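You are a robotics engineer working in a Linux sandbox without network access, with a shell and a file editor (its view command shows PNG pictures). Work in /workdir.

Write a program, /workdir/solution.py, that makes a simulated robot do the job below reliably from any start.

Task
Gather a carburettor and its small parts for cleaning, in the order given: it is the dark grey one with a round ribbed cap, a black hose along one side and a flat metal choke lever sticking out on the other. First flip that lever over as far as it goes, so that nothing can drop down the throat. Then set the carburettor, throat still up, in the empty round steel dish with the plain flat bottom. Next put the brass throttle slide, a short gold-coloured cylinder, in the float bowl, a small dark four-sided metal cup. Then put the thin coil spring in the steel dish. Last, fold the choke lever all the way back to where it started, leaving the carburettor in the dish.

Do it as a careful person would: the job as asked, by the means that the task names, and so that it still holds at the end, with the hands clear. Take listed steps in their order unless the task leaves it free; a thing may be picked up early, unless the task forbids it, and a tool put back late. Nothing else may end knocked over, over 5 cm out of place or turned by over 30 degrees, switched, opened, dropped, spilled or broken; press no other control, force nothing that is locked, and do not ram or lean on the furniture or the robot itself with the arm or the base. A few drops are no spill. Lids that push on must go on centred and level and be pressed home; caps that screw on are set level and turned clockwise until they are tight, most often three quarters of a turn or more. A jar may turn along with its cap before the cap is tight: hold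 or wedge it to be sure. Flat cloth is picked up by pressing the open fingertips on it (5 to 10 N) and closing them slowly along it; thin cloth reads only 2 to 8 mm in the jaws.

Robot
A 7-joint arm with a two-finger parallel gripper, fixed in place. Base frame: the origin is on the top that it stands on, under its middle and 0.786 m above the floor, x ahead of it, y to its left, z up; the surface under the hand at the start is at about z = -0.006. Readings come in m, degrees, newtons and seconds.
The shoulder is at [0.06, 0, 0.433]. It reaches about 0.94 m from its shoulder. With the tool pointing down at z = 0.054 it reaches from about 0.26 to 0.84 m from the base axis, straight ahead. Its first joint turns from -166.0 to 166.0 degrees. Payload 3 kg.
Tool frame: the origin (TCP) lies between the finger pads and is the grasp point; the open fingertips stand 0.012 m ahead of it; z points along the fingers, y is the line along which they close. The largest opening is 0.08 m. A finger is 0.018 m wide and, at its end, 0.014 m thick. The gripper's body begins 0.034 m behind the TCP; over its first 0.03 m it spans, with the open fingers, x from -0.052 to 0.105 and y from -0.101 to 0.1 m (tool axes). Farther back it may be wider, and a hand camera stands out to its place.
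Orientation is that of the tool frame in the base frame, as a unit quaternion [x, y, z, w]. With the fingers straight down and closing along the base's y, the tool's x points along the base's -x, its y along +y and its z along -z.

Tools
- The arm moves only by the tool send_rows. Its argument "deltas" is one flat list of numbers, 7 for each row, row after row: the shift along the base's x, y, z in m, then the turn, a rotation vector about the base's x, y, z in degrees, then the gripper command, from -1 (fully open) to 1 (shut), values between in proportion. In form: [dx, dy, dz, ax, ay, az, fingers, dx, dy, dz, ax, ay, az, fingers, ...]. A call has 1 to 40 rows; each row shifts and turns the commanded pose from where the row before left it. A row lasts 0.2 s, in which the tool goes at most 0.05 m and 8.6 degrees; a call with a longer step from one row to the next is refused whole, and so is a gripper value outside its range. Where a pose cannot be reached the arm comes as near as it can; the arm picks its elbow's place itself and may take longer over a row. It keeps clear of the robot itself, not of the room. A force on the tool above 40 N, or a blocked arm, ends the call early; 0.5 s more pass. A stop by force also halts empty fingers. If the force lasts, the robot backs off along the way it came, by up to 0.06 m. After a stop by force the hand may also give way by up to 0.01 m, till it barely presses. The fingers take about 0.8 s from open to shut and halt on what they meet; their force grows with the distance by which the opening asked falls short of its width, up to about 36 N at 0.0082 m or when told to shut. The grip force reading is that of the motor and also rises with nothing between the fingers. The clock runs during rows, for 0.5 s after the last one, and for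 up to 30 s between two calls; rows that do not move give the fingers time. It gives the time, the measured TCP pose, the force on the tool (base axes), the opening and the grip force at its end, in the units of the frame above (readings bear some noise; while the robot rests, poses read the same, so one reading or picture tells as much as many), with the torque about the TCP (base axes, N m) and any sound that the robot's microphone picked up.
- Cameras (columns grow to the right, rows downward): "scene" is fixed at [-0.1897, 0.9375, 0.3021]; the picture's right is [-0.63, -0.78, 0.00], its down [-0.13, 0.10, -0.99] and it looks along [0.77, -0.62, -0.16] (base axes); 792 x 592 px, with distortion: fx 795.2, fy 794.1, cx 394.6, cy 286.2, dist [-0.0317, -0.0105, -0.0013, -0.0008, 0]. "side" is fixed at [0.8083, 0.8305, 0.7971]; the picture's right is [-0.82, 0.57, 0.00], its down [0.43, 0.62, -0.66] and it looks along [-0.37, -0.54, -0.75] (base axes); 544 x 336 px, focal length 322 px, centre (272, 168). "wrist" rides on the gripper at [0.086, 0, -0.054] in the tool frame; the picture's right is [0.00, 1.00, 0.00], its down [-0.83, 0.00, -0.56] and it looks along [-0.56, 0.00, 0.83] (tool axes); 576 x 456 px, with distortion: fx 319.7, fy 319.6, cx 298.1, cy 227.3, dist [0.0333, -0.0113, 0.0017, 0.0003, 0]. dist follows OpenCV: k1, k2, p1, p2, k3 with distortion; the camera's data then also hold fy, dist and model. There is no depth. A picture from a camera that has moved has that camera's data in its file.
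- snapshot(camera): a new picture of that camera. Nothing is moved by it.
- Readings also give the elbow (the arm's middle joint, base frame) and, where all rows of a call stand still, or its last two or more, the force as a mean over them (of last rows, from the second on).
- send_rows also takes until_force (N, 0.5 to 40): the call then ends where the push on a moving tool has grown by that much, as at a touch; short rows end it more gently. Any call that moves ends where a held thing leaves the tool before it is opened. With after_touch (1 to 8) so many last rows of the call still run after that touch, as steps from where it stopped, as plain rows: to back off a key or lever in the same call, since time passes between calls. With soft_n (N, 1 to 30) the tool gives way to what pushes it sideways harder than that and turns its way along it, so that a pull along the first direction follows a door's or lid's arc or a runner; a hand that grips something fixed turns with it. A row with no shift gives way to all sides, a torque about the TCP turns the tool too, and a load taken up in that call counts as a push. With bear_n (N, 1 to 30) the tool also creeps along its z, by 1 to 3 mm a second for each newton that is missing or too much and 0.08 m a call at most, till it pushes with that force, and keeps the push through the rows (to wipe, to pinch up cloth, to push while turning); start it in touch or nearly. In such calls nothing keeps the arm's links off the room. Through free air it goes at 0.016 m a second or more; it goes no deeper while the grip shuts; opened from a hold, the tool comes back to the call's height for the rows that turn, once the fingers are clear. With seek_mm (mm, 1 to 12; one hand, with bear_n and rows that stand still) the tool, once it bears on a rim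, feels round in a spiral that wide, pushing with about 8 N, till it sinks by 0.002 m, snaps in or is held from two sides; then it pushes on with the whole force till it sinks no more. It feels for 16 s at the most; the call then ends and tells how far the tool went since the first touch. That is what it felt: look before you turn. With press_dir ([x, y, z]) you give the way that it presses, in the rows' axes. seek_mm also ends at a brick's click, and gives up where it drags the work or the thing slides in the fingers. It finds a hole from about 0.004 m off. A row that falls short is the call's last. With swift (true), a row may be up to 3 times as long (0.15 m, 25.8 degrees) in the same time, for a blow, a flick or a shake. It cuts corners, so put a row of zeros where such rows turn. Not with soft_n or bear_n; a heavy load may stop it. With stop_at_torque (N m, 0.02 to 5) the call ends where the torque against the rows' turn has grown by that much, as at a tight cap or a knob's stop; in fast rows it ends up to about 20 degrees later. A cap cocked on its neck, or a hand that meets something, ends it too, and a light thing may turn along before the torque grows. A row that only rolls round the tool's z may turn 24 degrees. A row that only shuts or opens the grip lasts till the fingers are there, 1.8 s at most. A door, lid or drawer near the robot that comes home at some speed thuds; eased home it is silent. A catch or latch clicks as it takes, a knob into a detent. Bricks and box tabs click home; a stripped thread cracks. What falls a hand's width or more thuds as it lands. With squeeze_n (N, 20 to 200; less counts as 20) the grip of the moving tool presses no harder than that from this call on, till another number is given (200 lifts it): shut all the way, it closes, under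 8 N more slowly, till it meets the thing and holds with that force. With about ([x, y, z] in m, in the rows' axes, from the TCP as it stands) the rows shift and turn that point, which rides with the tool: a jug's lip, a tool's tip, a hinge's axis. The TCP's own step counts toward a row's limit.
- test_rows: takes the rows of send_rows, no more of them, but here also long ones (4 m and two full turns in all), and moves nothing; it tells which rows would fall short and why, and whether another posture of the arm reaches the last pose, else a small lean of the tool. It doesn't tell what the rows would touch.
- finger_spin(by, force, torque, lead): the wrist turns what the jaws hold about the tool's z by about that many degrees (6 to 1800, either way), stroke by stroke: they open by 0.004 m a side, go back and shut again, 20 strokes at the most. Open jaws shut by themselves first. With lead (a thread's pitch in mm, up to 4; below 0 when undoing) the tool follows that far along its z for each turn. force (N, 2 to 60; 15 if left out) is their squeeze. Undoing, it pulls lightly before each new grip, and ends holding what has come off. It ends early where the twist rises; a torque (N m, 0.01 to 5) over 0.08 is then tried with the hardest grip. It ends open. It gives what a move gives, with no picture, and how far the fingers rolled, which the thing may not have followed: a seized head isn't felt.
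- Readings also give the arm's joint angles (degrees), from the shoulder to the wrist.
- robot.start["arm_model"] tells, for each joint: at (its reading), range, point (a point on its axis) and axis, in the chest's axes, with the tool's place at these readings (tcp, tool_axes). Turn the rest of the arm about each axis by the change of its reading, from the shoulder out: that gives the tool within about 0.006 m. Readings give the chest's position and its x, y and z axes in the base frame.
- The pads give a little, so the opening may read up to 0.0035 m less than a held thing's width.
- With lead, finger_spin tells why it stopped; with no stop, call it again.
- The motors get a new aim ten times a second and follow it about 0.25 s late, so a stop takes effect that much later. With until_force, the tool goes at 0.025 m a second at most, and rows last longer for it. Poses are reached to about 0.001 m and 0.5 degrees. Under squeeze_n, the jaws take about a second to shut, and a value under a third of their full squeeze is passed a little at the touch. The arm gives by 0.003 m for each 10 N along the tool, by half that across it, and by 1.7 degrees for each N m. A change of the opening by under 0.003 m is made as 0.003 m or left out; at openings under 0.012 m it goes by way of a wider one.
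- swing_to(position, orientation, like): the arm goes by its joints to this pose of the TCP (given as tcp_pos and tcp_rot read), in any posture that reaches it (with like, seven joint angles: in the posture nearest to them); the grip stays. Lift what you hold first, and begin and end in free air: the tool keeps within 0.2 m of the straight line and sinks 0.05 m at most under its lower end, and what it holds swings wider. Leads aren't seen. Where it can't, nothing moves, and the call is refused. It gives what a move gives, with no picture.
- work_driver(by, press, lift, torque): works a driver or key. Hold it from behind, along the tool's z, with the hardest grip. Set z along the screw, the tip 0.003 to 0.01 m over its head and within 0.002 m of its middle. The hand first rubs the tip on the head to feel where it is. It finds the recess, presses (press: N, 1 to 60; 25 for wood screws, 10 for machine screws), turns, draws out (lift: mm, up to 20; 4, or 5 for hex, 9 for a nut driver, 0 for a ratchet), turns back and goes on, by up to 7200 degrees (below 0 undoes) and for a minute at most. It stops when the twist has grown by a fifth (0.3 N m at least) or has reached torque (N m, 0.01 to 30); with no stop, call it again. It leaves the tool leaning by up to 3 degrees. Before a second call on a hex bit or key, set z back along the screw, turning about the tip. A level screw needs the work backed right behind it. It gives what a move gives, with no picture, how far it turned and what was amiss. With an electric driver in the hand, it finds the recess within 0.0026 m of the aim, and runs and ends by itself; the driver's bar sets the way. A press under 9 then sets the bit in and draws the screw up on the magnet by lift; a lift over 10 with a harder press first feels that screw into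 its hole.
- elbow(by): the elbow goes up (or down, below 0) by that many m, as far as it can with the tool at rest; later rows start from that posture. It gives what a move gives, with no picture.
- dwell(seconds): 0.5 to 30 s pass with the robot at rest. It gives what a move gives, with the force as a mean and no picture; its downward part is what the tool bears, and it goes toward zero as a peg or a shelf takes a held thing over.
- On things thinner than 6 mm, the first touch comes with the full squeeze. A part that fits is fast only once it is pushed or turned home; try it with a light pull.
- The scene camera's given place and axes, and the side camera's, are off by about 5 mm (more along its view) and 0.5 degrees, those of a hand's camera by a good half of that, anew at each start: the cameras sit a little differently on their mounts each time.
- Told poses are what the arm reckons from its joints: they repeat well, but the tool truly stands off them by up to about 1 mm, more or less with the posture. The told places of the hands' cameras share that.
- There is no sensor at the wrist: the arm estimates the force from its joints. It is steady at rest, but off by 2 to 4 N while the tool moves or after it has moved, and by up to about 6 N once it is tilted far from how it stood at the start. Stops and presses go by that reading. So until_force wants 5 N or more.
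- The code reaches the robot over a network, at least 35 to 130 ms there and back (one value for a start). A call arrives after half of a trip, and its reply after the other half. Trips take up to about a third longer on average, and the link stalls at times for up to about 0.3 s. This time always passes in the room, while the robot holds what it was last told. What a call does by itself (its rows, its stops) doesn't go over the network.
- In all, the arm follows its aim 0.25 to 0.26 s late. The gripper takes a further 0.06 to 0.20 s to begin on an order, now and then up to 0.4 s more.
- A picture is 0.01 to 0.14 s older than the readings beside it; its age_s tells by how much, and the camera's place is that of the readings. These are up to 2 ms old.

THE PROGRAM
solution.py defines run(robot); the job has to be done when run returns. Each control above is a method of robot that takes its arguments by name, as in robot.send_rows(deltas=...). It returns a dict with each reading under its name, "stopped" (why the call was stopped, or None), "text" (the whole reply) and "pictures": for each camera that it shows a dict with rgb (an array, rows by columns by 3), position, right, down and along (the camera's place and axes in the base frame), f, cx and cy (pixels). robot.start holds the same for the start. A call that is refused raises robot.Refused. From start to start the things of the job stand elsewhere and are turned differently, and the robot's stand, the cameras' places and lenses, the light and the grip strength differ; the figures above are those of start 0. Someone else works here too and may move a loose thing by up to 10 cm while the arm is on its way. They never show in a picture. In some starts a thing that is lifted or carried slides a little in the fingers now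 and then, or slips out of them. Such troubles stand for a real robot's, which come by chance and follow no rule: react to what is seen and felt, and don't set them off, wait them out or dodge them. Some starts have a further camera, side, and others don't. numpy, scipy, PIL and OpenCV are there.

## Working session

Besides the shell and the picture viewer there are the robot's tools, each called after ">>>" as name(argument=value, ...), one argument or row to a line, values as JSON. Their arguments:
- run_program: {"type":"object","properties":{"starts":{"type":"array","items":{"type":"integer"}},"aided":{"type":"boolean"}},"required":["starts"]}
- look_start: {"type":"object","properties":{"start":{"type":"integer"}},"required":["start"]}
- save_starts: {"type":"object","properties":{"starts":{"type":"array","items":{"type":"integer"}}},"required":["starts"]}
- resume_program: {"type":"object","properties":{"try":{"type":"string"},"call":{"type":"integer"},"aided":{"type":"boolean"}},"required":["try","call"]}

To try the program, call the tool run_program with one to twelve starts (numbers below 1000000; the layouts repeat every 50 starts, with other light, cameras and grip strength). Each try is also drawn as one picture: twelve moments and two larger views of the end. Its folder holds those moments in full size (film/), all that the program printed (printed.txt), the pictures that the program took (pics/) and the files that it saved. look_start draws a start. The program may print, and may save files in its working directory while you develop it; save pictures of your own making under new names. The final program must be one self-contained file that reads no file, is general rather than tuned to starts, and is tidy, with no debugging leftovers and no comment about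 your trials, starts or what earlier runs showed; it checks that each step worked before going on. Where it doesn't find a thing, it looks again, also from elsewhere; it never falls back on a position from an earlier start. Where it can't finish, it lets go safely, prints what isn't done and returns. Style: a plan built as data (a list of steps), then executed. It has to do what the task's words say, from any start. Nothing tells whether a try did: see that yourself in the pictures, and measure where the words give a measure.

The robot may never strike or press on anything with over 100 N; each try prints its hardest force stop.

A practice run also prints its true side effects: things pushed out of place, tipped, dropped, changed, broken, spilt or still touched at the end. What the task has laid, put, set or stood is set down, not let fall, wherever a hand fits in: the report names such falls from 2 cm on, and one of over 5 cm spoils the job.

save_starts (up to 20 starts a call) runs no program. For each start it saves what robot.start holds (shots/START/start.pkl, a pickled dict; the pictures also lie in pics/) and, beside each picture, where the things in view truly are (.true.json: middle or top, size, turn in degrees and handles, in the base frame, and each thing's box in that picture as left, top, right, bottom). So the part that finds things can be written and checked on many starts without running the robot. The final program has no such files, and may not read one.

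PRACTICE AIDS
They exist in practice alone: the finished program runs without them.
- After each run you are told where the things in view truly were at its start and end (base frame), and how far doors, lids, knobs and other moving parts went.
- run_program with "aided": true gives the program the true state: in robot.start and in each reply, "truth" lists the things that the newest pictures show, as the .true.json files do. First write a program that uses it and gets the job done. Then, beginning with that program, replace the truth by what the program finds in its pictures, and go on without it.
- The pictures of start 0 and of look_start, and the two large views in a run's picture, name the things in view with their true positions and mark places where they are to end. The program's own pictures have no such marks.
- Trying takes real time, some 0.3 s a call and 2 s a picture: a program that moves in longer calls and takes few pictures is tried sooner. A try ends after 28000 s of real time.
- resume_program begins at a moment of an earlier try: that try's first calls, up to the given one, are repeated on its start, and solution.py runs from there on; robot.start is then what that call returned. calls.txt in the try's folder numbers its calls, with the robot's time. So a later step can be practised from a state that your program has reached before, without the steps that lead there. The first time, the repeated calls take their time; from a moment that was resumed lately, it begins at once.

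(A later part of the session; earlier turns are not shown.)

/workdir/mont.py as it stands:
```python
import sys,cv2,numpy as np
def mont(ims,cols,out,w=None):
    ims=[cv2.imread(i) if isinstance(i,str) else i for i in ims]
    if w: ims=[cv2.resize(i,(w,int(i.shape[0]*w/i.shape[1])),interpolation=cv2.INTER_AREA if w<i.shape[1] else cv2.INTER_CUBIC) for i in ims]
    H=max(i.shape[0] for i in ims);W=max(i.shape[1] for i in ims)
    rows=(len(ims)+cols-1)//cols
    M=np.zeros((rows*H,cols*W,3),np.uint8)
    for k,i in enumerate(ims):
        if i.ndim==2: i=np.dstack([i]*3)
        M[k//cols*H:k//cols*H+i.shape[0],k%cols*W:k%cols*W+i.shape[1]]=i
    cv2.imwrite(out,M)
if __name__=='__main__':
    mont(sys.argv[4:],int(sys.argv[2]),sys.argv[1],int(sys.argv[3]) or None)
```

View /workdir/v/a.png

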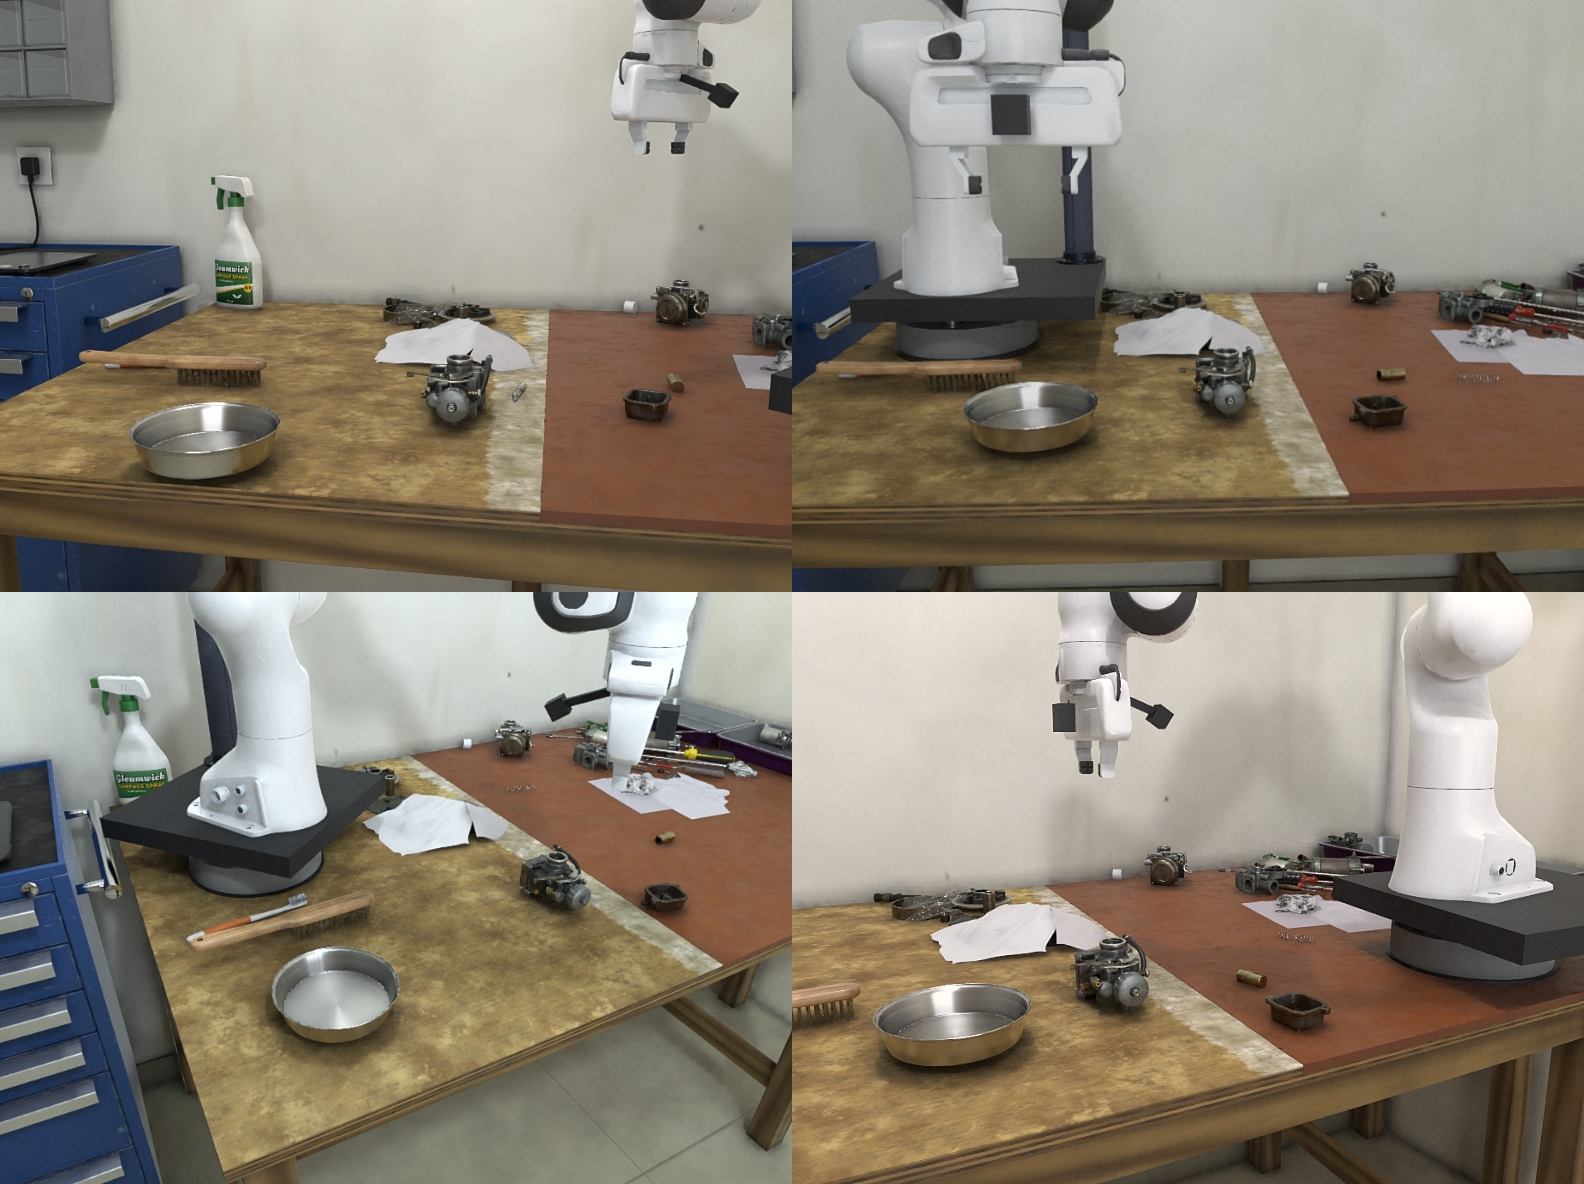

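View /workdir/v/b.png

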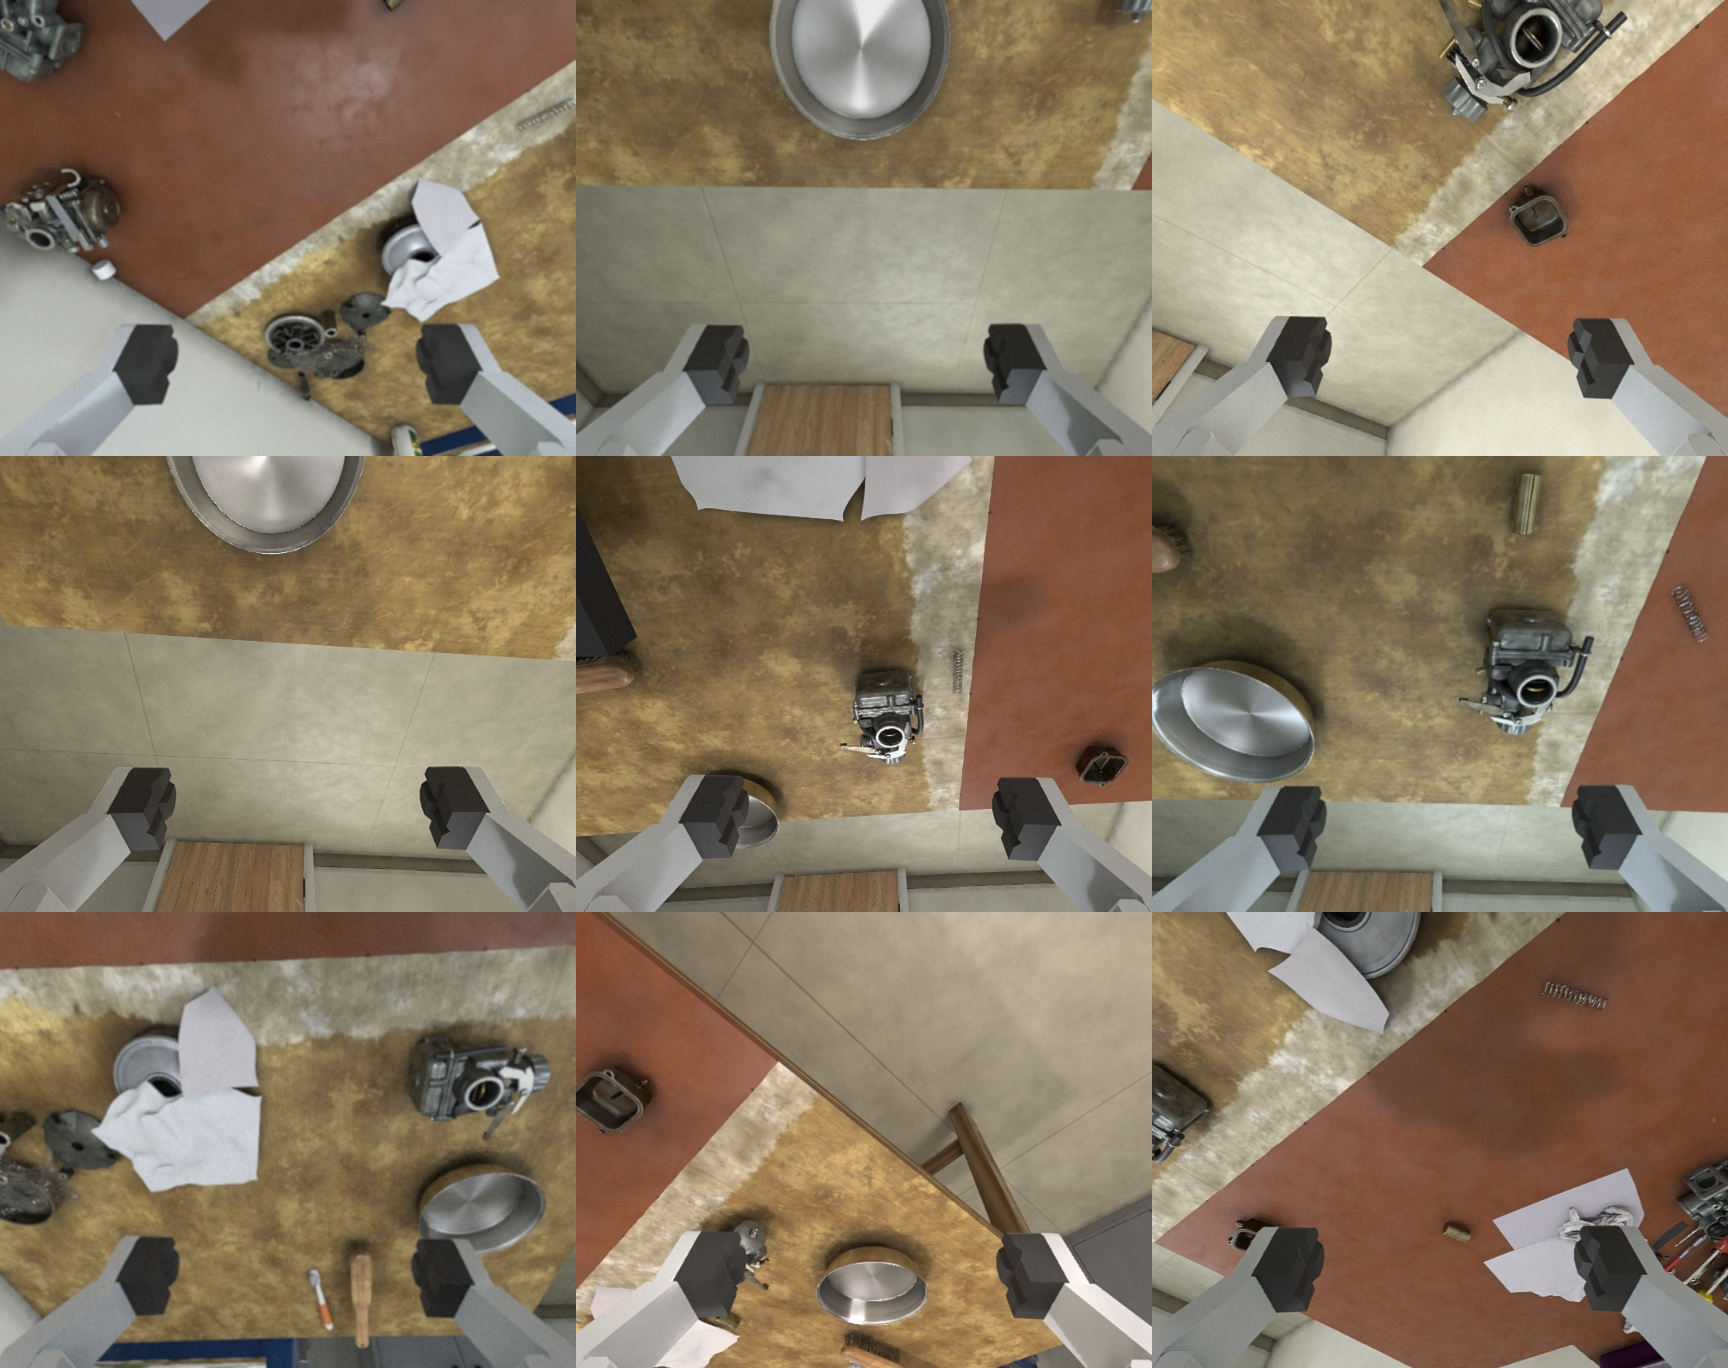

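View /workdir/v/c.png

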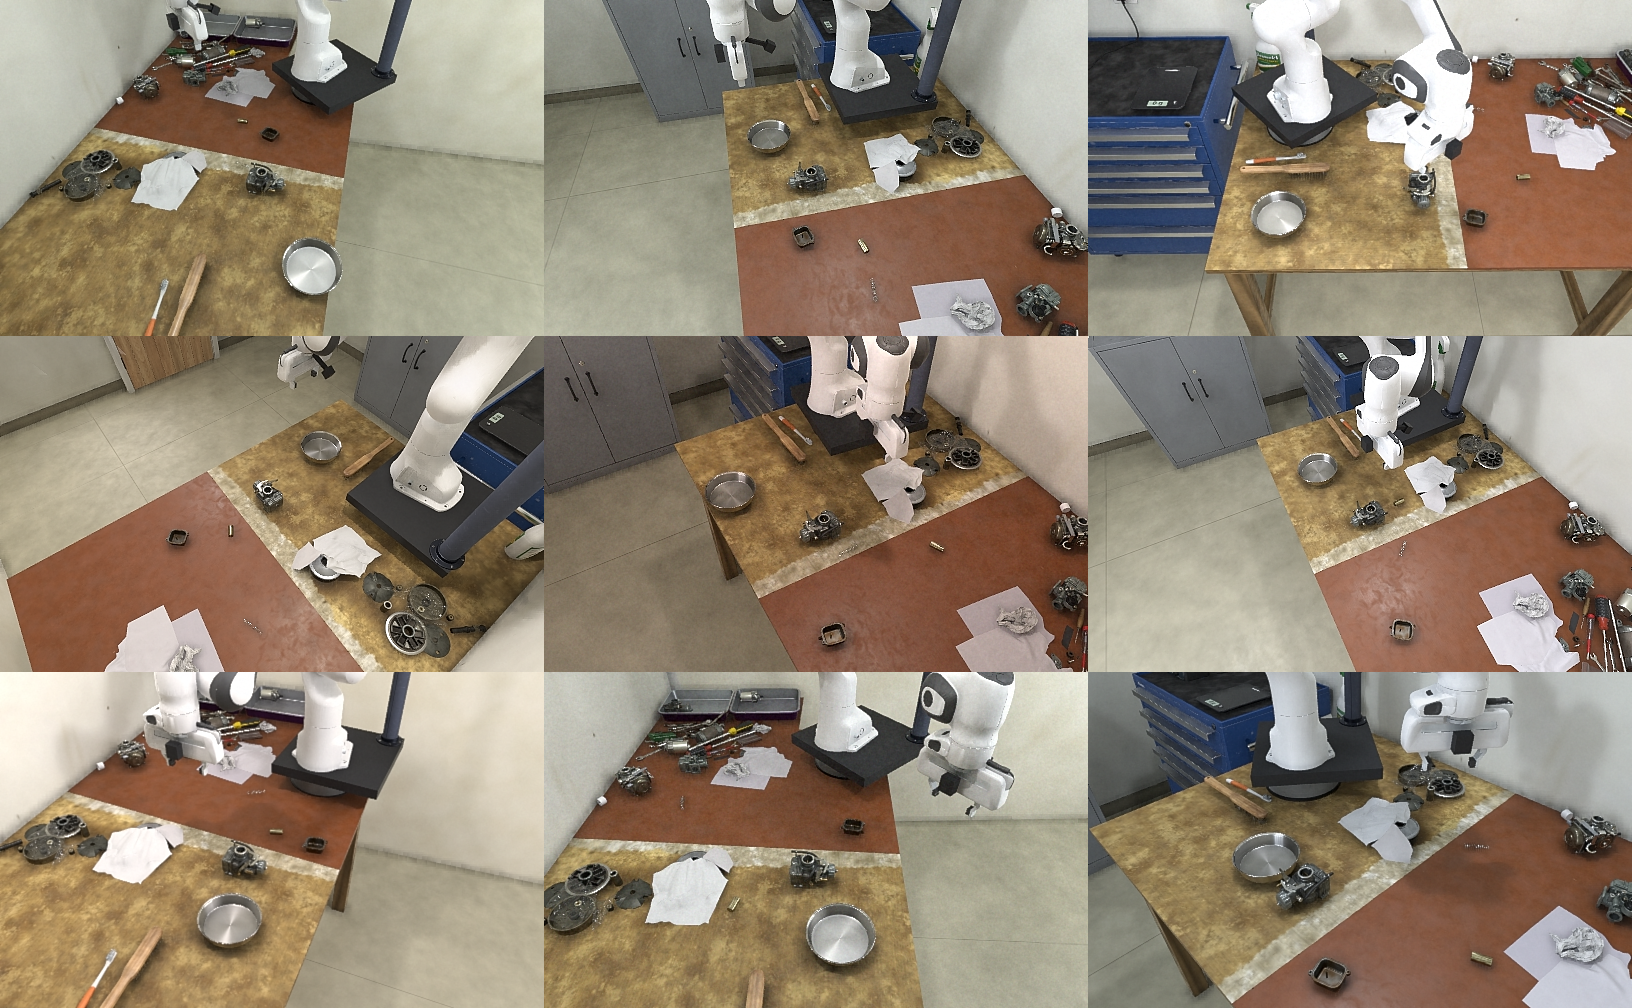

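```bash
cd /workdir && mkdir -p dev && cat > dev/lib0.py <<'E'
import numpy as np, pickle, json, cv2
from scipy.spatial.transform import Rotation as Rot
DOWN = Rot.from_quat([0,1,0,0])
CAM_T = np.array([0.086,0,-0.054]); CAM_AX=np.array([-0.5613,0,0.8277])
def Rz(d): return Rot.from_euler('z',d,degrees=True)
def tool_rot(yaw,pitch=0,roll=0):
    return Rz(yaw)*Rot.from_euler('y',pitch,degrees=True)*Rot.from_euler('x',roll,degrees=True)*DOWN
def wrap(a): return (a+180)%360-180
class Arm:
    def __init__(s,robot):
        s.r=robot; s.last=robot.start; s.g=-1.0; s.T={}; s.n=0; s.note(robot.start)
        s.p=np.array(s.last['tcp_pos']); s.R=Rot.from_quat(s.last['tcp_rot'])
    def note(s,r):
        if 'tcp_pos' in r: s.last=r
        t=r.get('truth')
        if t:
            for x in (t['things'] if isinstance(t,dict) else t): s.T[x['name']]=x
        return r
    def yaw_now(s):
        x=s.R.apply([0,1,0]); y=np.degrees(np.arctan2(-x[0],x[1]))
        az=np.degrees(np.arctan2(s.p[1],s.p[0]))
        ref=az-s.last['joint angles'][6]
        return ref+wrap(y-ref)
    def rows(s,p,R,g,step=0.045,turn=8.0):
        p=np.array(p,float); d=p-s.p; rv=(R*s.R.inv()).as_rotvec(degrees=True)
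        n=max(1,int(np.ceil(max(np.linalg.norm(d)/step,np.linalg.norm(rv)/turn))))
        s.p=p; s.R=R
        return [list(d/n)+list(rv/n)+[g]]*n
    def send(s,rows,**k):
        for i in range(0,len(rows),40):
            r=s.note(s.r.send_rows(deltas=[float(x) for row in rows[i:i+40] for x in row],**k))
            if r['stopped']:
                print('STOP',r['stopped']); s.p=np.array(r['tcp_pos']); s.R=Rot.from_quat(r['tcp_rot']); break
        return r
    def go(s,p,R=None,g=None,step=0.045,turn=8.0,rest=0,**k):
        if g is not None: s.g=g
        rows=s.rows(p,s.R if R is None else R,s.g,step,turn)+[[0]*6+[s.g]]*rest
        r=s.send(rows,**k)
        print('go',np.round(p,4),'err',np.round(np.array(r['tcp_pos'])-p,4),'F',r['force'],'open',r['opening'],r['grip_force'],'t',r['t'])
        return r
    def snap(s,cam='wrist',tag=''):
        r=s.note(s.r.snapshot(camera=cam)); pic=r['pictures'][cam]
        pickle.dump(dict(pic=pic,T=dict(s.T),tcp=s.last['tcp_pos'],rot=s.last['tcp_rot'],opening=s.last['opening']),open(f's{s.n:03d}_{cam}_{tag}.pkl','wb')); s.n+=1
        return pic
    def view(s,target,yaw,pitch,dist):
        R=tool_rot(yaw,pitch)
        c=np.array(target)-dist*R.apply(CAM_AX)
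        return c-R.apply(CAM_T),R
E
cat > dev/e1.py <<'E'
def run(robot):
    a=Arm(robot)
    print(type(robot.start['truth']), robot.start.keys())
    C=a.T['lever-choke carburettor']; c=np.array(C['centre']); z0=C['foot_top_z'][0]
    az=np.degrees(np.arctan2(c[1],c[0]))
    r=a.go([c[0],c[1],0.28],tool_rot(az)); print(r['text']); print(r.keys(), list(r['pictures']))
    t=[c[0],c[1],z0+0.05]
    for yaw,pitch,dist in [(az,34,0.25),(az,34,0.15),(az,15,0.15),(az,0,0.17),(az-60,0,0.17),(az-100,0,0.17),(az,0,0.17),(az+60,0,0.17),(az+120,0,0.17),(az+180,0,0.17),(az+180,-25,0.22),(az+90,-25,0.22),(az,-25,0.22),(az-90,-25,0.22),(az,0,0.3)]:
        p,R=a.view(t,yaw,pitch,dist)
        r=a.go(p,R); print(r['joint angles']); a.snap()
    for n in ['steel parts dish','brass throttle slide','large float bowl','throttle spring']:
        c=np.array(a.T[n]['centre']); az=np.degrees(np.arctan2(c[1],c[0]))
        for yaw,pitch,dist in [(az,34,0.3),(az,20,0.17),(az,0,0.18),(az,0,0.3)]:
            p,R=a.view(c,yaw,pitch,dist); a.go(p,R); a.snap()
    r=robot.snapshot(camera='wrist'); print(r['text'], r.keys())
E
cat dev/lib0.py dev/e1.py > solution.py
```

```text
(no output)
```

>>> run_program(
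  starts=[0],
  aided=true,
)

```text
start 0: the program ran to its end; ended at 69 s after 64 calls; force stops 0; side effects: none; picture: runs/003_start0/film.png
truly, at the start (base frame, m): choke lever middle [0.492, 0.343, 0.051], turned to 0.0 degrees (shut 0.0, open 50.0); lever-choke carburettor middle [0.48, 0.304, 0.03], turned -139.0 degrees; steel parts dish middle [0.533, 0.599, 0.015], turned 42.0 degrees; brass throttle slide middle [0.374, 0.003, 0.002], turned 132.0 degrees; large float bowl middle [0.335, 0.126, 0.006], turned -69.0 degrees; throttle spring middle [0.488, 0.184, -0.001], turned 120.0 degrees; cover screw middle [0.382, -0.33, 0.041], turned -128.0 degrees; crumpled tissue middle [0.313, -0.222, 0.003]; paper offcut middle [0.608, 0.089, 0.018], its own corners [[0.619, 0.148, 0.01], [0.568, 0.062, -0.006], [0.592, 0.052, 0.014], [0.655, 0.095, 0.051]], 100% lying open; black valve cover middle [0.368, -0.336, 0.044], turned -128.0 degrees; valve diaphragm middle [0.368, -0.337, 0.038]; flat paper towel middle [0.291, -0.194, -0.006], its own corners [[0.314, -0.073, -0.006], [0.156, -0.172, -0.006], [0.278, -0.297, 0.003], [0.417, -0.228, -0.006]], 100% lying open; small carburettor middle [0.403, -0.343, 0.017], turned -128.0 degrees; clutch pulley middle [0.67, 0.075, 0.015], turned -139.0 degrees; long paper towel middle [0.221, -0.191, -0.005], its own corners [[0.216, -0.071, -0.006], [0.133, -0.126, -0.006], [0.257, -0.284, -0.004], [0.284, -0.168, -0.004]], 100% lying open; throttle drum middle [0.568, -0.395, 0.032], turned to -0.0 degrees (shut 0.0, open 75.0)
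truly, at the end (base frame, m): choke lever middle [0.492, 0.343, 0.051], turned to 0.0 degrees (shut 0.0, open 50.0); lever-choke carburettor middle [0.48, 0.304, 0.03], turned -139.0 degrees; steel parts dish middle [0.533, 0.599, 0.015], turned 42.0 degrees; brass throttle slide middle [0.374, 0.003, 0.002], turned 132.0 degrees; large float bowl middle [0.335, 0.126, 0.006], turned -69.0 degrees; throttle spring middle [0.488, 0.184, -0.001], turned 120.0 degrees; flat paper towel middle [0.291, -0.194, -0.006], its own corners [[0.314, -0.073, -0.006], [0.156, -0.172, -0.006], [0.278, -0.297, 0.003], [0.417, -0.228, -0.006]], 100% lying open; long paper towel middle [0.221, -0.191, -0.005], its own corners [[0.216, -0.071, -0.006], [0.133, -0.126, -0.006], [0.257, -0.284, -0.004], [0.284, -0.168, -0.004]], 100% lying open; crumpled tissue middle [0.313, -0.222, 0.003]; creased paper towel middle [0.178, -0.238, -0.005], its own corners [[0.179, -0.157, -0.005], [0.112, -0.249, -0.005], [0.193, -0.333, -0.006], [0.246, -0.272, -0.005]], 100% lying open; paper offcut middle [0.608, 0.089, 0.018], its own corners [[0.619, 0.148, 0.01], [0.568, 0.062, -0.006], [0.592, 0.052, 0.014], [0.655, 0.095, 0.051]], 100% lying open; black valve cover middle [0.368, -0.336, 0.044], turned -128.0 degrees; emery strip middle [0.293, -0.332, -0.006], its own corners [[0.279, -0.316, -0.004], [0.258, -0.327, -0.004], [0.318, -0.351, -0.006], [0.328, -0.337, -0.006]], 100% lying open; idle screw middle [0.437, 0.308, 0.034], turned to 0.0 degrees (shut 0.0, open 720.0); small carburettor middle [0.403, -0.343, 0.017], turned -128.0 degrees; clear screwdriver middle [0.264, -0.364, 0.001], turned 166.0 degrees
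truly, parts that move: choke lever turns from 0 (shut) to 50 (open) degrees: 0 at the start, 0 to 0 on the way, 0 at the end; throttle drum turns from 0 (shut) to 75 (open) degrees: -0 at the start, -0 to -0 on the way, -0 at the end; idle screw turns from 0 (shut) to 720 (open) degrees: 0 at the start, 0 to 0 on the way, 0 at the end; choke plate turns from 0 (shut) to 85 (open) degrees: 0 at the start, 0 to 0 on the way, 0 at the end; slide in the throat slides from 0 (shut) to 1 (open) mm: 0 at the start, 0 to 0 on the way, 0 at the end
 31.1, 18.9, 129.7, -26.1, 22.8, -98.9]
go [0.488  0.309  0.1307] err [ 0.0007 -0.0003 -0.0003] F [0.4, 1.0, 0.1] open 0.08 0.0 t 22.5
[2.5, 34.7, 29.3, 127.5, -38.6, 26.7, -149.8]
go [0.5544 0.3511 0.1443] err [ 0.0007 -0.0001 -0.0004] F [-0.6, 1.5, -3.3] open 0.08 0.0 t 24.0
[9.3, 53.2, 32.2, 87.7, -24.8, 72.9, -163.1]
go [0.5271 0.2296 0.1443] err [ 0.0004 -0.0004 -0.0001] F [0.8, 0.2, -0.3] open 0.08 0.0 t 27.1
[-13.8, 34.3, 33.5, 127.8, 11.7, 30.5, -116.6]
go [0.4056 0.2569 0.1443] err [ 0.0011  0.0006 -0.0001] F [0.4, 0.8, -0.7] open 0.08 0.1 t 30.3
[11.3, 29.9, 32.4, 156.1, 33.7, -32.4, -28.9]
go [0.4329 0.3784 0.1443] err [ 0.0016 -0.0004 -0.0001] F [0.7, 0.4, -2.0] open 0.08 0.0 t 34.3
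[116.2, 65.2, -63.1, 120.2, 48.0, 48.1, 83.0]
go [0.4104 0.2599 0.2383] err [ 0.0008 -0.0006 -0.0005] F [1.0, 1.5, -1.3] open 0.08 0.0 t 37.5
[117.8, 14.4, -77.3, 148.4, 27.6, 31.3, -15.7]
go [0.5598 0.6291 0.2222] err [-0.037  -0.0929  0.0025] F [-0.5, 1.3, -1.9] open 0.08 0.0 t 40.2
go [0.5468 0.6145 0.0997] err [-0.0368 -0.0932  0.0037] F [-0.1, -0.1, 0.7] open 0.08 0.1 t 42.1
go [0.523  0.5878 0.11  ] err [-0.0372 -0.0925  0.0033] F [1.4, -0.2, 1.3] open 0.08 0.0 t 43.4
go [0.4782 0.5374 0.2093] err [-0.0366 -0.0931  0.0025] F [1.1, 0.3, -0.9] open 0.08 0.1 t 44.8
go [0.4144 0.0033 0.2092] err [-0.0358 -0.0923  0.0031] F [0.0, 1.0, -1.9] open 0.08 0.2 t 48.7
go [0.3948 0.0032 0.0867] err [-0.0353 -0.0924  0.0034] F [-1.1, 2.1, -0.1] open 0.08 0.0 t 50.2
go [0.359  0.0029 0.097 ] err [-0.0358 -0.0921  0.0029] F [0.5, 1.3, 0.3] open 0.08 0.1 t 51.7
go [0.2916 0.0023 0.1963] err [-0.0263 -0.0927 -0.0097] F [0.4, 0.3, -1.2] open 0.08 0.1 t 54.0
go [0.3728 0.1402 0.2132] err [-0.06   -0.1478 -0.0178] F [-0.6, 1.3, -0.8] open 0.08 0.0 t 57.1
go [0.3545 0.1333 0.0907] err [-0.0531 -0.1453  0.0279] F [-1.0, 1.4, -0.8] open 0.08 0.0 t 58.5
go [0.3209 0.1207 0.101 ] err [-0.0303 -0.1375  0.0224] F [0.6, 0.4, -0.6] open 0.08 0.1 t 60.8
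go [0.2579 0.097  0.2003] err [ 0.0285 -0.1162 -0.0692] F [0.5, 0.3, -0.1] open 0.08 0.0 t 61.7
go [0.5258 0.1982 0.2062] err [-0.1334 -0.1766 -0.0731] F [1.1, 0.7, -1.6] open 0.08 0.0 t 63.4
go [0.5075 0.1913 0.0837] err [-0.1339 -0.1774 -0.0733] F [-0.4, 0.0, -0.1] open 0.08 0.0 t 65.4
go [0.4739 0.1787 0.094 ] err [-0.1053 -0.1665 -0.0812] F [1.2, 1.8, -1.1] open 0.08 0.0 t 66.6
go [0.4109 0.1549 0.1933] err [-0.0988 -0.1643 -0.0899] F [0.8, 0.5, 0.0] open 0.08 0.0 t 69.0
taken dict_keys(['stopped', 'text', 'taken', 'truth', 'pictures'])
```

```bash
cd /workdir && ls runs/003_start0 runs/003_start0/pics | head -80; head -40 runs/003_start0/printed.txt; head -20 runs/003_start0/calls.txt
```

```text
runs/003_start0:
calls.txt
film
film.png
pics
printed.txt
s000_wrist_.pkl
s001_wrist_.pkl
s002_wrist_.pkl
s003_wrist_.pkl
s004_wrist_.pkl
s005_wrist_.pkl
s006_wrist_.pkl
s007_wrist_.pkl
s008_wrist_.pkl
s009_wrist_.pkl
s010_wrist_.pkl
s011_wrist_.pkl
s012_wrist_.pkl
s013_wrist_.pkl
s014_wrist_.pkl
s015_wrist_.pkl
s016_wrist_.pkl
s017_wrist_.pkl
s018_wrist_.pkl
s019_wrist_.pkl
s020_wrist_.pkl
s021_wrist_.pkl
s022_wrist_.pkl
s023_wrist_.pkl
s024_wrist_.pkl
s025_wrist_.pkl
s026_wrist_.pkl
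s027_wrist_.pkl
s028_wrist_.pkl
s029_wrist_.pkl
s030_wrist_.pkl
solution.py

runs/003_start0/pics:
000_scene.json
000_scene.png
000_side.json
000_side.png
000_wrist.json
000_wrist.png
003_wrist.json
003_wrist.png
006_wrist.json
006_wrist.png
008_wrist.json
008_wrist.png
010_wrist.json
010_wrist.png
012_wrist.json
012_wrist.png
015_wrist.json
015_wrist.png
018_wrist.json
018_wrist.png
020_wrist.json
020_wrist.png
022_wrist.json
022_wrist.png
025_wrist.json
025_wrist.png
027_wrist.json
027_wrist.png
029_wrist.json
029_wrist.png
032_wrist.json
032_wrist.png
034_wrist.json
034_wrist.png
037_wrist.json
037_wrist.png
039_wrist.json
039_wrist.png
041_wrist.json
041_wrist.png
<class 'list'> dict_keys(['stopped', 'text', 't', 'tcp_pos', 'tcp_rot', 'force', 'torque', 'opening', 'grip_force', 'joint angles', 'elbow', 'chest position', 'chest axes', 'truth', 'pictures', 'arm_model'])
go [0.48  0.304 0.28 ] err [-0.0002  0.0007 -0.0004] F [-0.9, 1.6, -0.6] open 0.08 0.1 t 2.5
t: 2.5
tcp_pos: [0.4798, 0.3047, 0.2796]
tcp_rot: [-0.278, 0.961, -0.001, -0.002]
force: [-0.9, 1.6, -0.6]
torque: [-0.15, -0.01, 0.03]
opening: 0.08
grip_force: 0.1
joint angles: [38.5, 8.1, -2.5, 133.0, 0.5, 39.1, 3.3]
elbow: [0.161, 0.076, 0.734]
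joints allow a turn about the tool's z of: [120.0, -210.0]
chest position: [0.0, 0.0, 0.433]
chest axes: [[1.0, 0.0001, 0.0], [-0.0001, 1.0, 0.0], [0.0, 0.0, 1.0]]
dict_keys(['stopped', 'text', 't', 'tcp_pos', 'tcp_rot', 'force', 'torque', 'opening', 'grip_force', 'joint angles', 'elbow', "joints allow a turn about the tool's z of", 'chest position', 'chest axes', 'truth', 'pictures']) []
go [0.5142 0.3257 0.2012] err [ 0.0004  0.0004 -0.0005] F [0.6, 0.2, -1.4] open 0.08 0.2 t 4.1
[38.7, 39.7, -4.2, 93.4, 3.9, 80.9, 0.6]
go [0.5144 0.3258 0.1012] err [-0.     -0.0003 -0.001 ] F [-1.2, 1.6, -2.0] open 0.08 0.0 t 5.4
[37.9, 50.8, -3.3, 90.6, 4.1, 72.7, 0.4]
go [0.4968 0.3146 0.1113] err [-0.0002 -0.     -0.0004] F [-0.6, 0.5, -2.0] open 0.08 0.1 t 6.8
[38.9, 37.0, -3.3, 115.4, 4.6, 42.8, 0.1]
go [0.472  0.299  0.1307] err [ 0.0002 -0.0002  0.0001] F [0.4, 0.3, -0.7] open 0.08 0.0 t 8.0
[40.0, 27.7, -3.4, 133.7, 4.7, 18.7, 0.4]
go [0.4717 0.3084 0.1307] err [ 0.0009 -0.0002 -0.0004] F [0.2, 0.5, -2.6] open 0.08 0.0 t 10.3
[53.3, 29.3, -13.8, 132.0, 19.9, 20.3, 50.3]
go [0.4764 0.3127 0.1307] err [ 0.0002 -0.0005 -0.0001] F [1.2, 1.0, -0.8] open 0.08 0.1 t 12.2
[62.7, 31.6, -22.2, 129.8, 30.4, 23.5, 82.8]
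go [0.472  0.299  0.1307] err [ 0.0004 -0.0007  0.0002] F [0.9, 1.7, -1.3] open 0.08 0.0 t 15.6
[40.0, 27.7, -3.5, 133.5, 3.9, 19.0, 0.5]
go [0.4804 0.2946 0.1307] err [ 0.0007 -0.0006 -0.0007] F [2.4, 0.2, -0.6] open 0.08 0.1 t 17.9
[26.5, 28.4, 7.0, 132.6, -10.4, 19.5, -49.8]
go [0.4883 0.2996 0.1307] err [ 0.0006 -0.0004 -0.0004] F [0.1, 0.4, -0.8] open 0.08 0.0 t 20.2
[12.9, 31.1, 18.9, 129.7, -26.1, 22.8, -98.9]
go [0.488  0.309  0.1307] err [ 0.0007 -0.0003 -0.0003] F [0.4, 1.0, 0.1] open 0.08 0.0 t 22.5
[2.5, 34.7, 29.3, 127.5, -38.6, 26.7, -149.8]
go [0.5544 0.3511 0.1443] err [ 0.0007 -0.0001 -0.0004] F [-0.6, 1.5, -3.3] open 0.08 0.0 t 24.0
[9.3, 53.2, 32.2, 87.7, -24.8, 72.9, -163.1]
go [0.5271 0.2296 0.1443] err [ 0.0004 -0.0004 -0.0001] F [0.8, 0.2, -0.3] open 0.08 0.0 t 27.1
[-13.8, 34.3, 33.5, 127.8, 11.7, 30.5, -116.6]
go [0.4056 0.2569 0.1443] err [ 0.0011  0.0006 -0.0001] F [0.4, 0.8, -0.7] open 0.08 0.1 t 30.3
1 2.5 s send_rows
2 4.1 s send_rows
3 4.2 s snapshot
4 5.4 s send_rows
5 5.5 s snapshot
6 6.8 s send_rows
7 6.9 s snapshot
8 8.0 s send_rows
9 8.1 s snapshot
10 10.3 s send_rows
11 10.4 s snapshot
12 12.2 s send_rows
13 12.3 s snapshot
14 15.6 s send_rows
15 15.7 s snapshot
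16 17.9 s send_rows
17 18.0 s snapshot
18 20.2 s send_rows
19 20.3 s snapshot
20 22.5 s send_rows
```

```bash
cd /workdir && python3 mont.py v/a.png 2 864 runs/003_start0/pics/{003,006,008,010}_wrist.png; python3 mont.py v/b.png 3 0 runs/003_start0/pics/{012,015,020,022,025,027,029,032,034}_wrist.png
```

```text
(no output)
```

View /workdir/v/a.png

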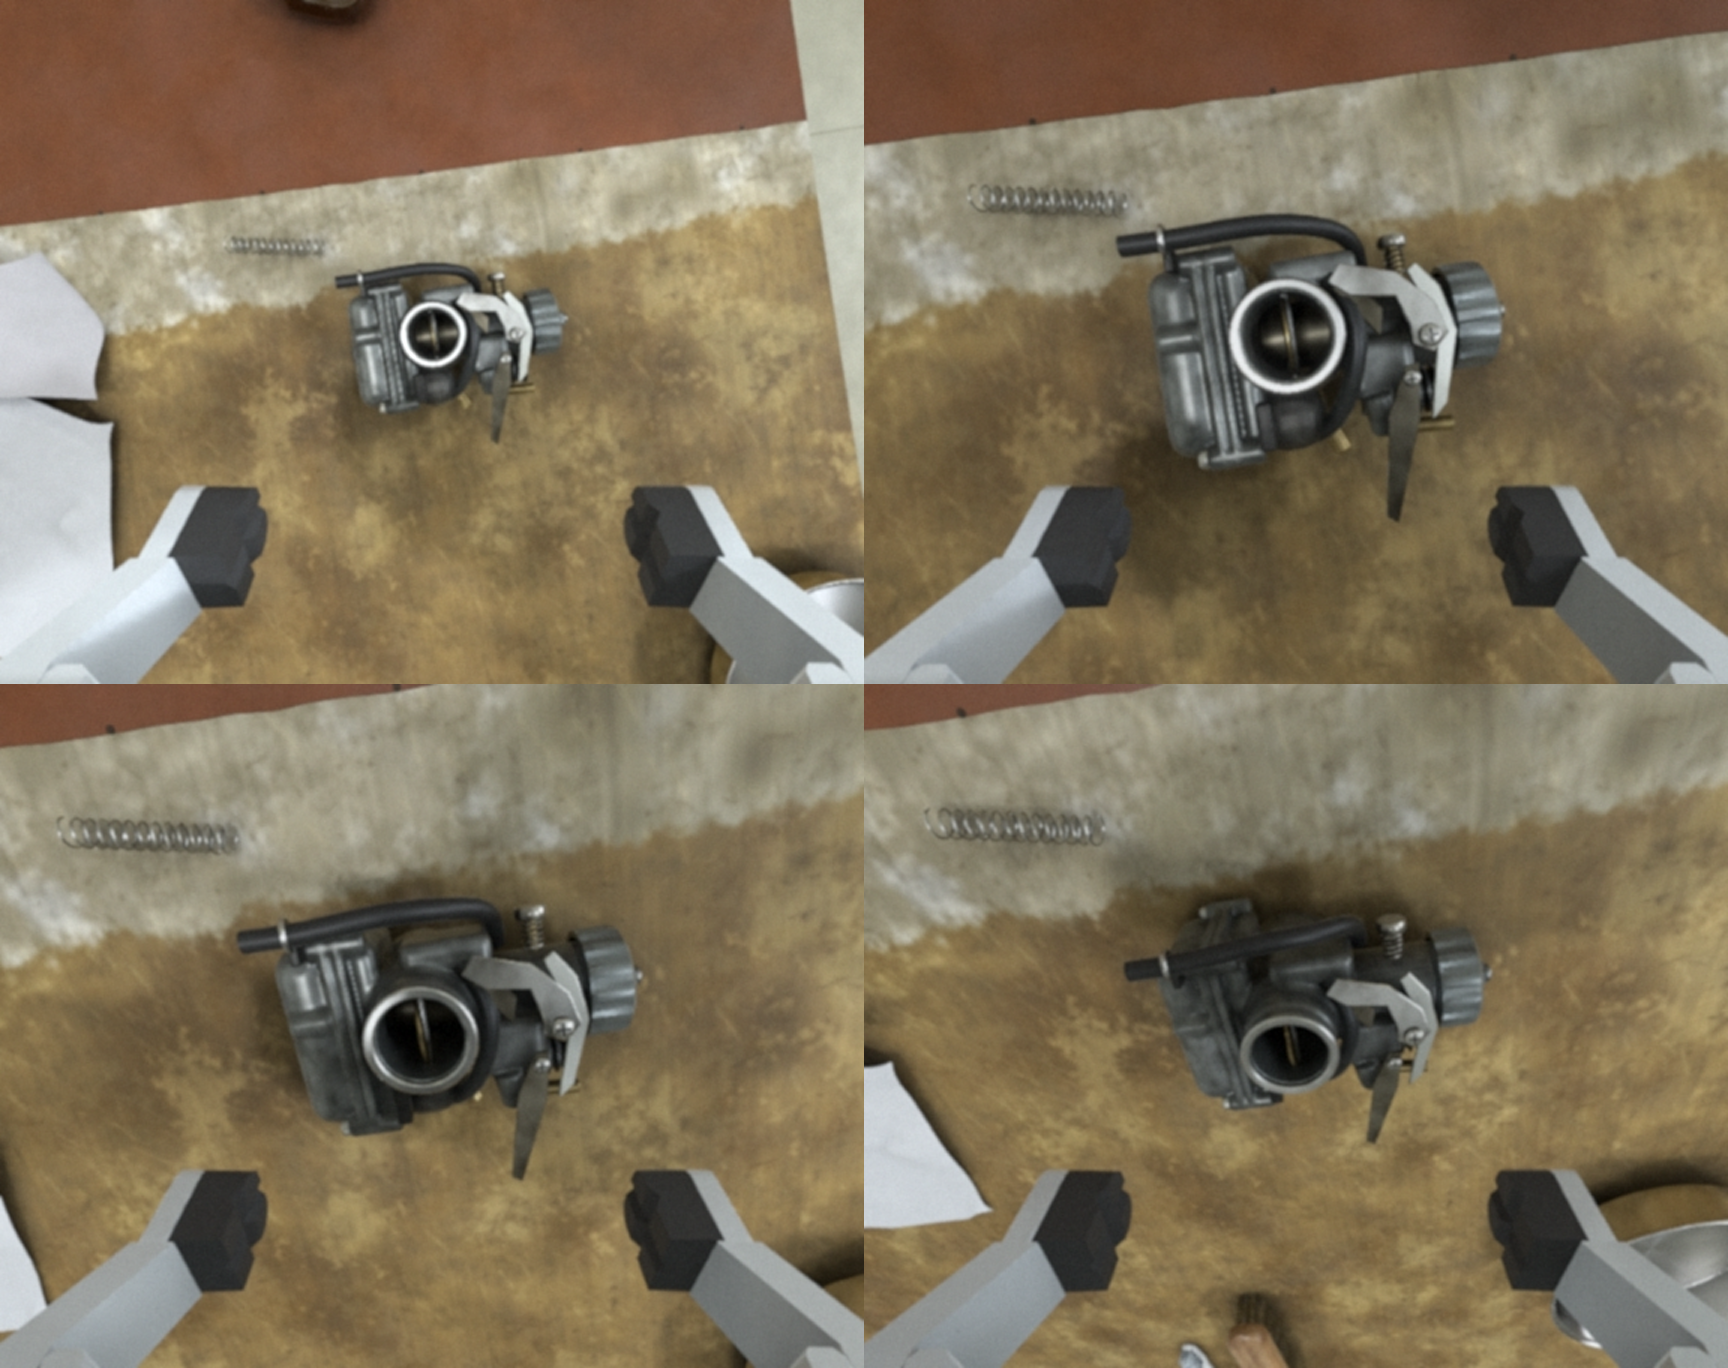

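View /workdir/v/b.png

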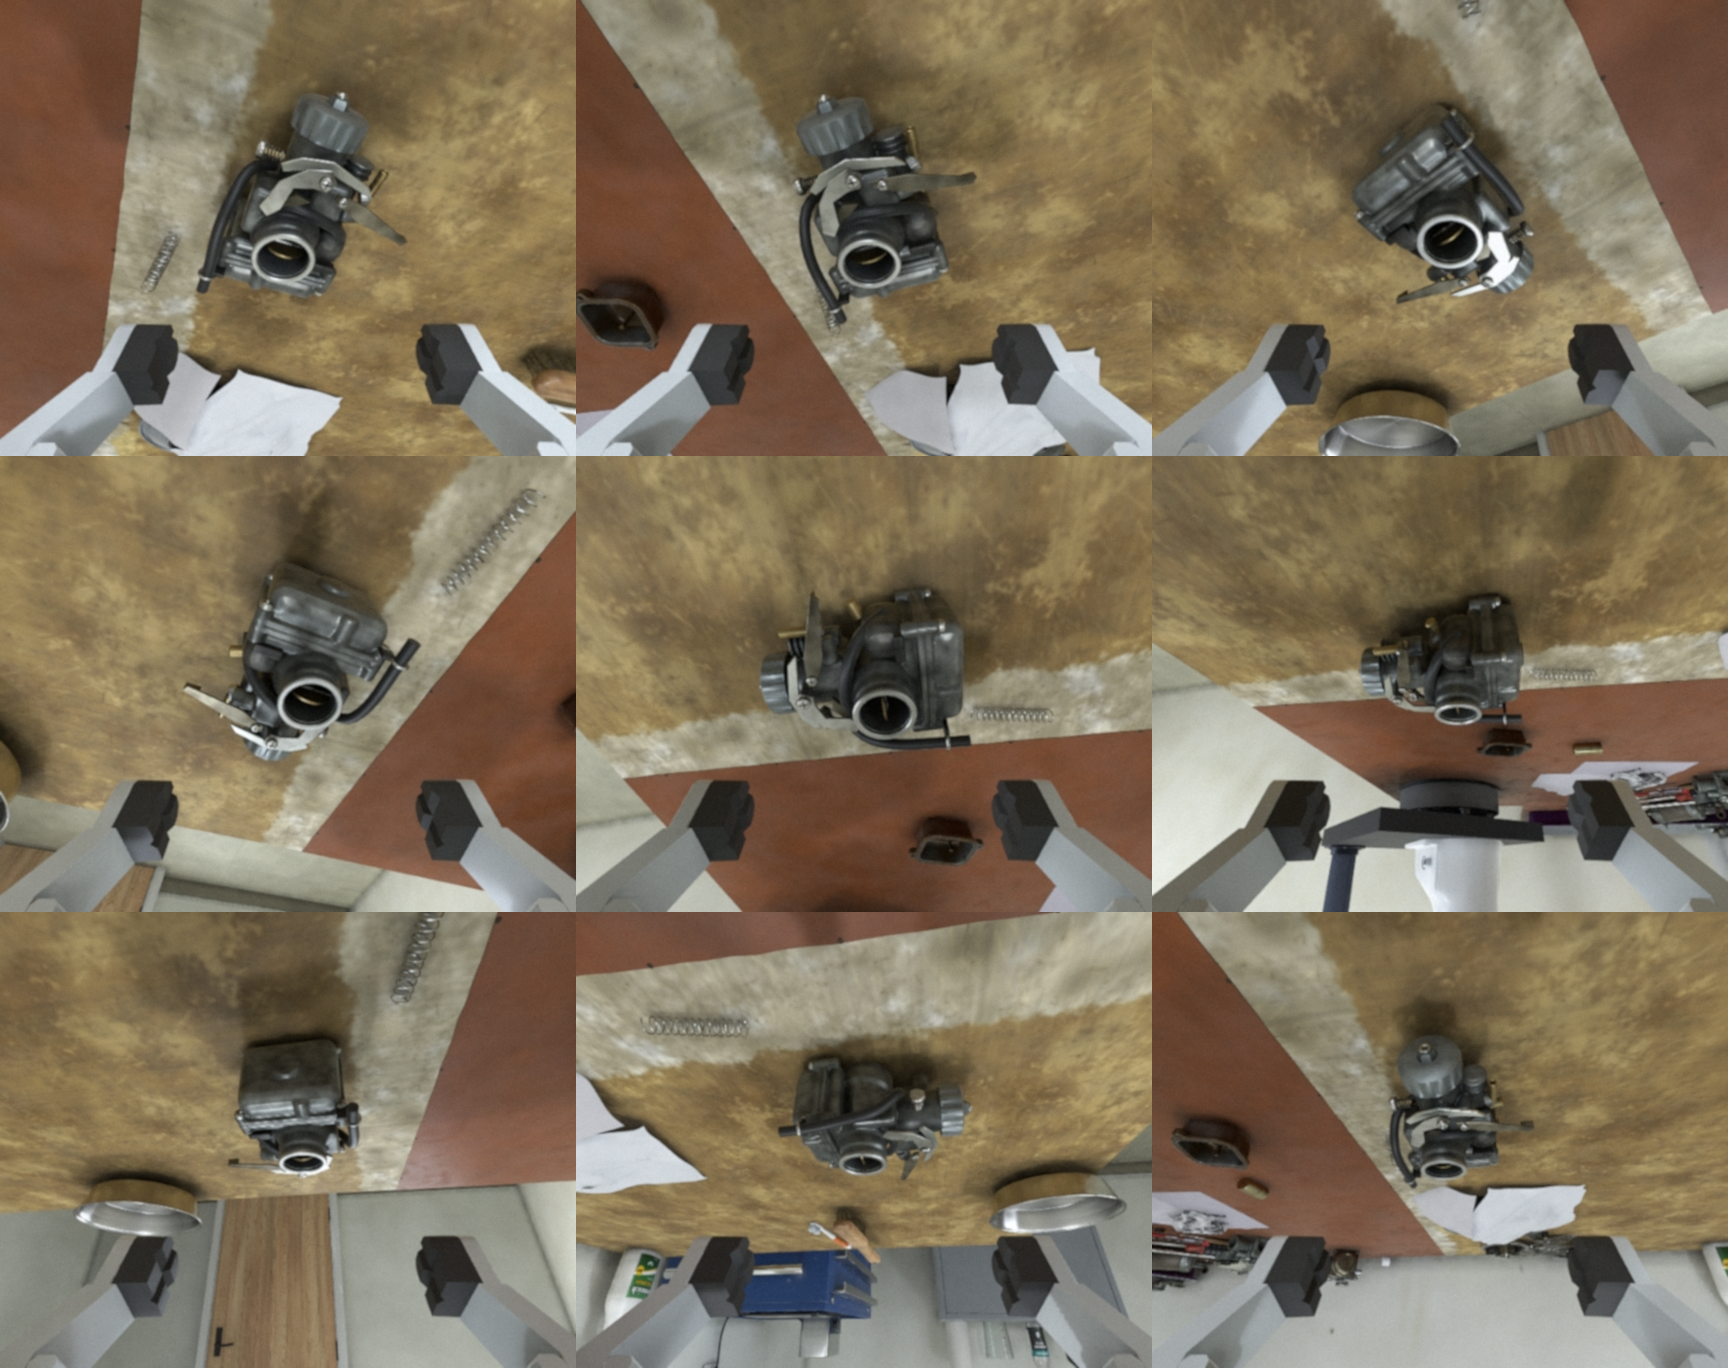

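```bash
cd /workdir && python3 - <<'E'
import re
s=open('dev/lib0.py').read()
s=s.replace("""        r=s.send(rows,**k)
        print(""","""        r=s.send(rows,**k)
        if not r['stopped'] and np.linalg.norm(np.array(r['tcp_pos'])-p)>0.004:
            print('SHORT',r['text']); s.p=np.array(r['tcp_pos']); s.R=Rot.from_quat(r['tcp_rot'])
        print(""")
open('dev/lib0.py','w').write(s)
E
cat > dev/e2.py <<'E'
def run(robot):
    a=Arm(robot)
    for n in ['steel parts dish','large float bowl','brass throttle slide','throttle spring']:
        c=np.array(a.T[n]['centre']); az=np.degrees(np.arctan2(c[1],c[0]))
        a.go([c[0],c[1],0.2],tool_rot(az))
        L=[(az,34,0.25),(az,34,0.15),(az,0,0.16),(az+90,0,0.16),(az+175,0,0.16),(az+60,0,0.2),(az-90,0,0.16),(az,0,0.25)]
        if n=='large float bowl': L=[(az,34,0.2),(az,34,0.125),(az,0,0.13),(az+60,0,0.13),(az+120,0,0.13),(az+175,0,0.13),(az+60,0,0.2),(az-50,0,0.13),(az-100,0,0.13),(az,0,0.25)]
        if n in('brass throttle slide','throttle spring'): L=[(az,34,0.125),(az,0,0.13),(az+90,0,0.13),(az,0,0.25)]
        for yaw,pitch,dist in L:
            p,R=a.view(c,yaw,pitch,dist); a.go(p,R); a.snap(tag=n.split()[-1])
    sc=robot.start['pictures']['scene']
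    c=np.array(sc['position']); d=np.array(sc['along']); d[2]=0; d/=np.linalg.norm(d)
    p=c+0.5*d; p[2]=0.22
    y=np.degrees(np.arctan2(d[1],d[0]))
    az=np.degrees(np.arctan2(p[1],p[0]))
    y=az+wrap(y+180-az)
    print(p,y,az)
    for yy,g in [(y,-1),(y,1),(y+90,1),(y+178,-0.0)]:
        a.go(p,tool_rot(yy),g=g,rest=5); a.snap('scene','hand'); a.snap('wrist','hand')
    print(robot.test_rows(deltas=[0.5,0.3,0,0,0,0,-1])) 
    print(robot.test_rows(deltas=[0.0,0.0,0.05,0,0,0,-1, 0,0,0,0,0,100,-1])) 
    print(robot.test_rows(deltas=[0.0,0.0,0.05,0,0,0,-1])) 
E
cat dev/lib0.py dev/e2.py > solution.py
```

```text
(no output)
```

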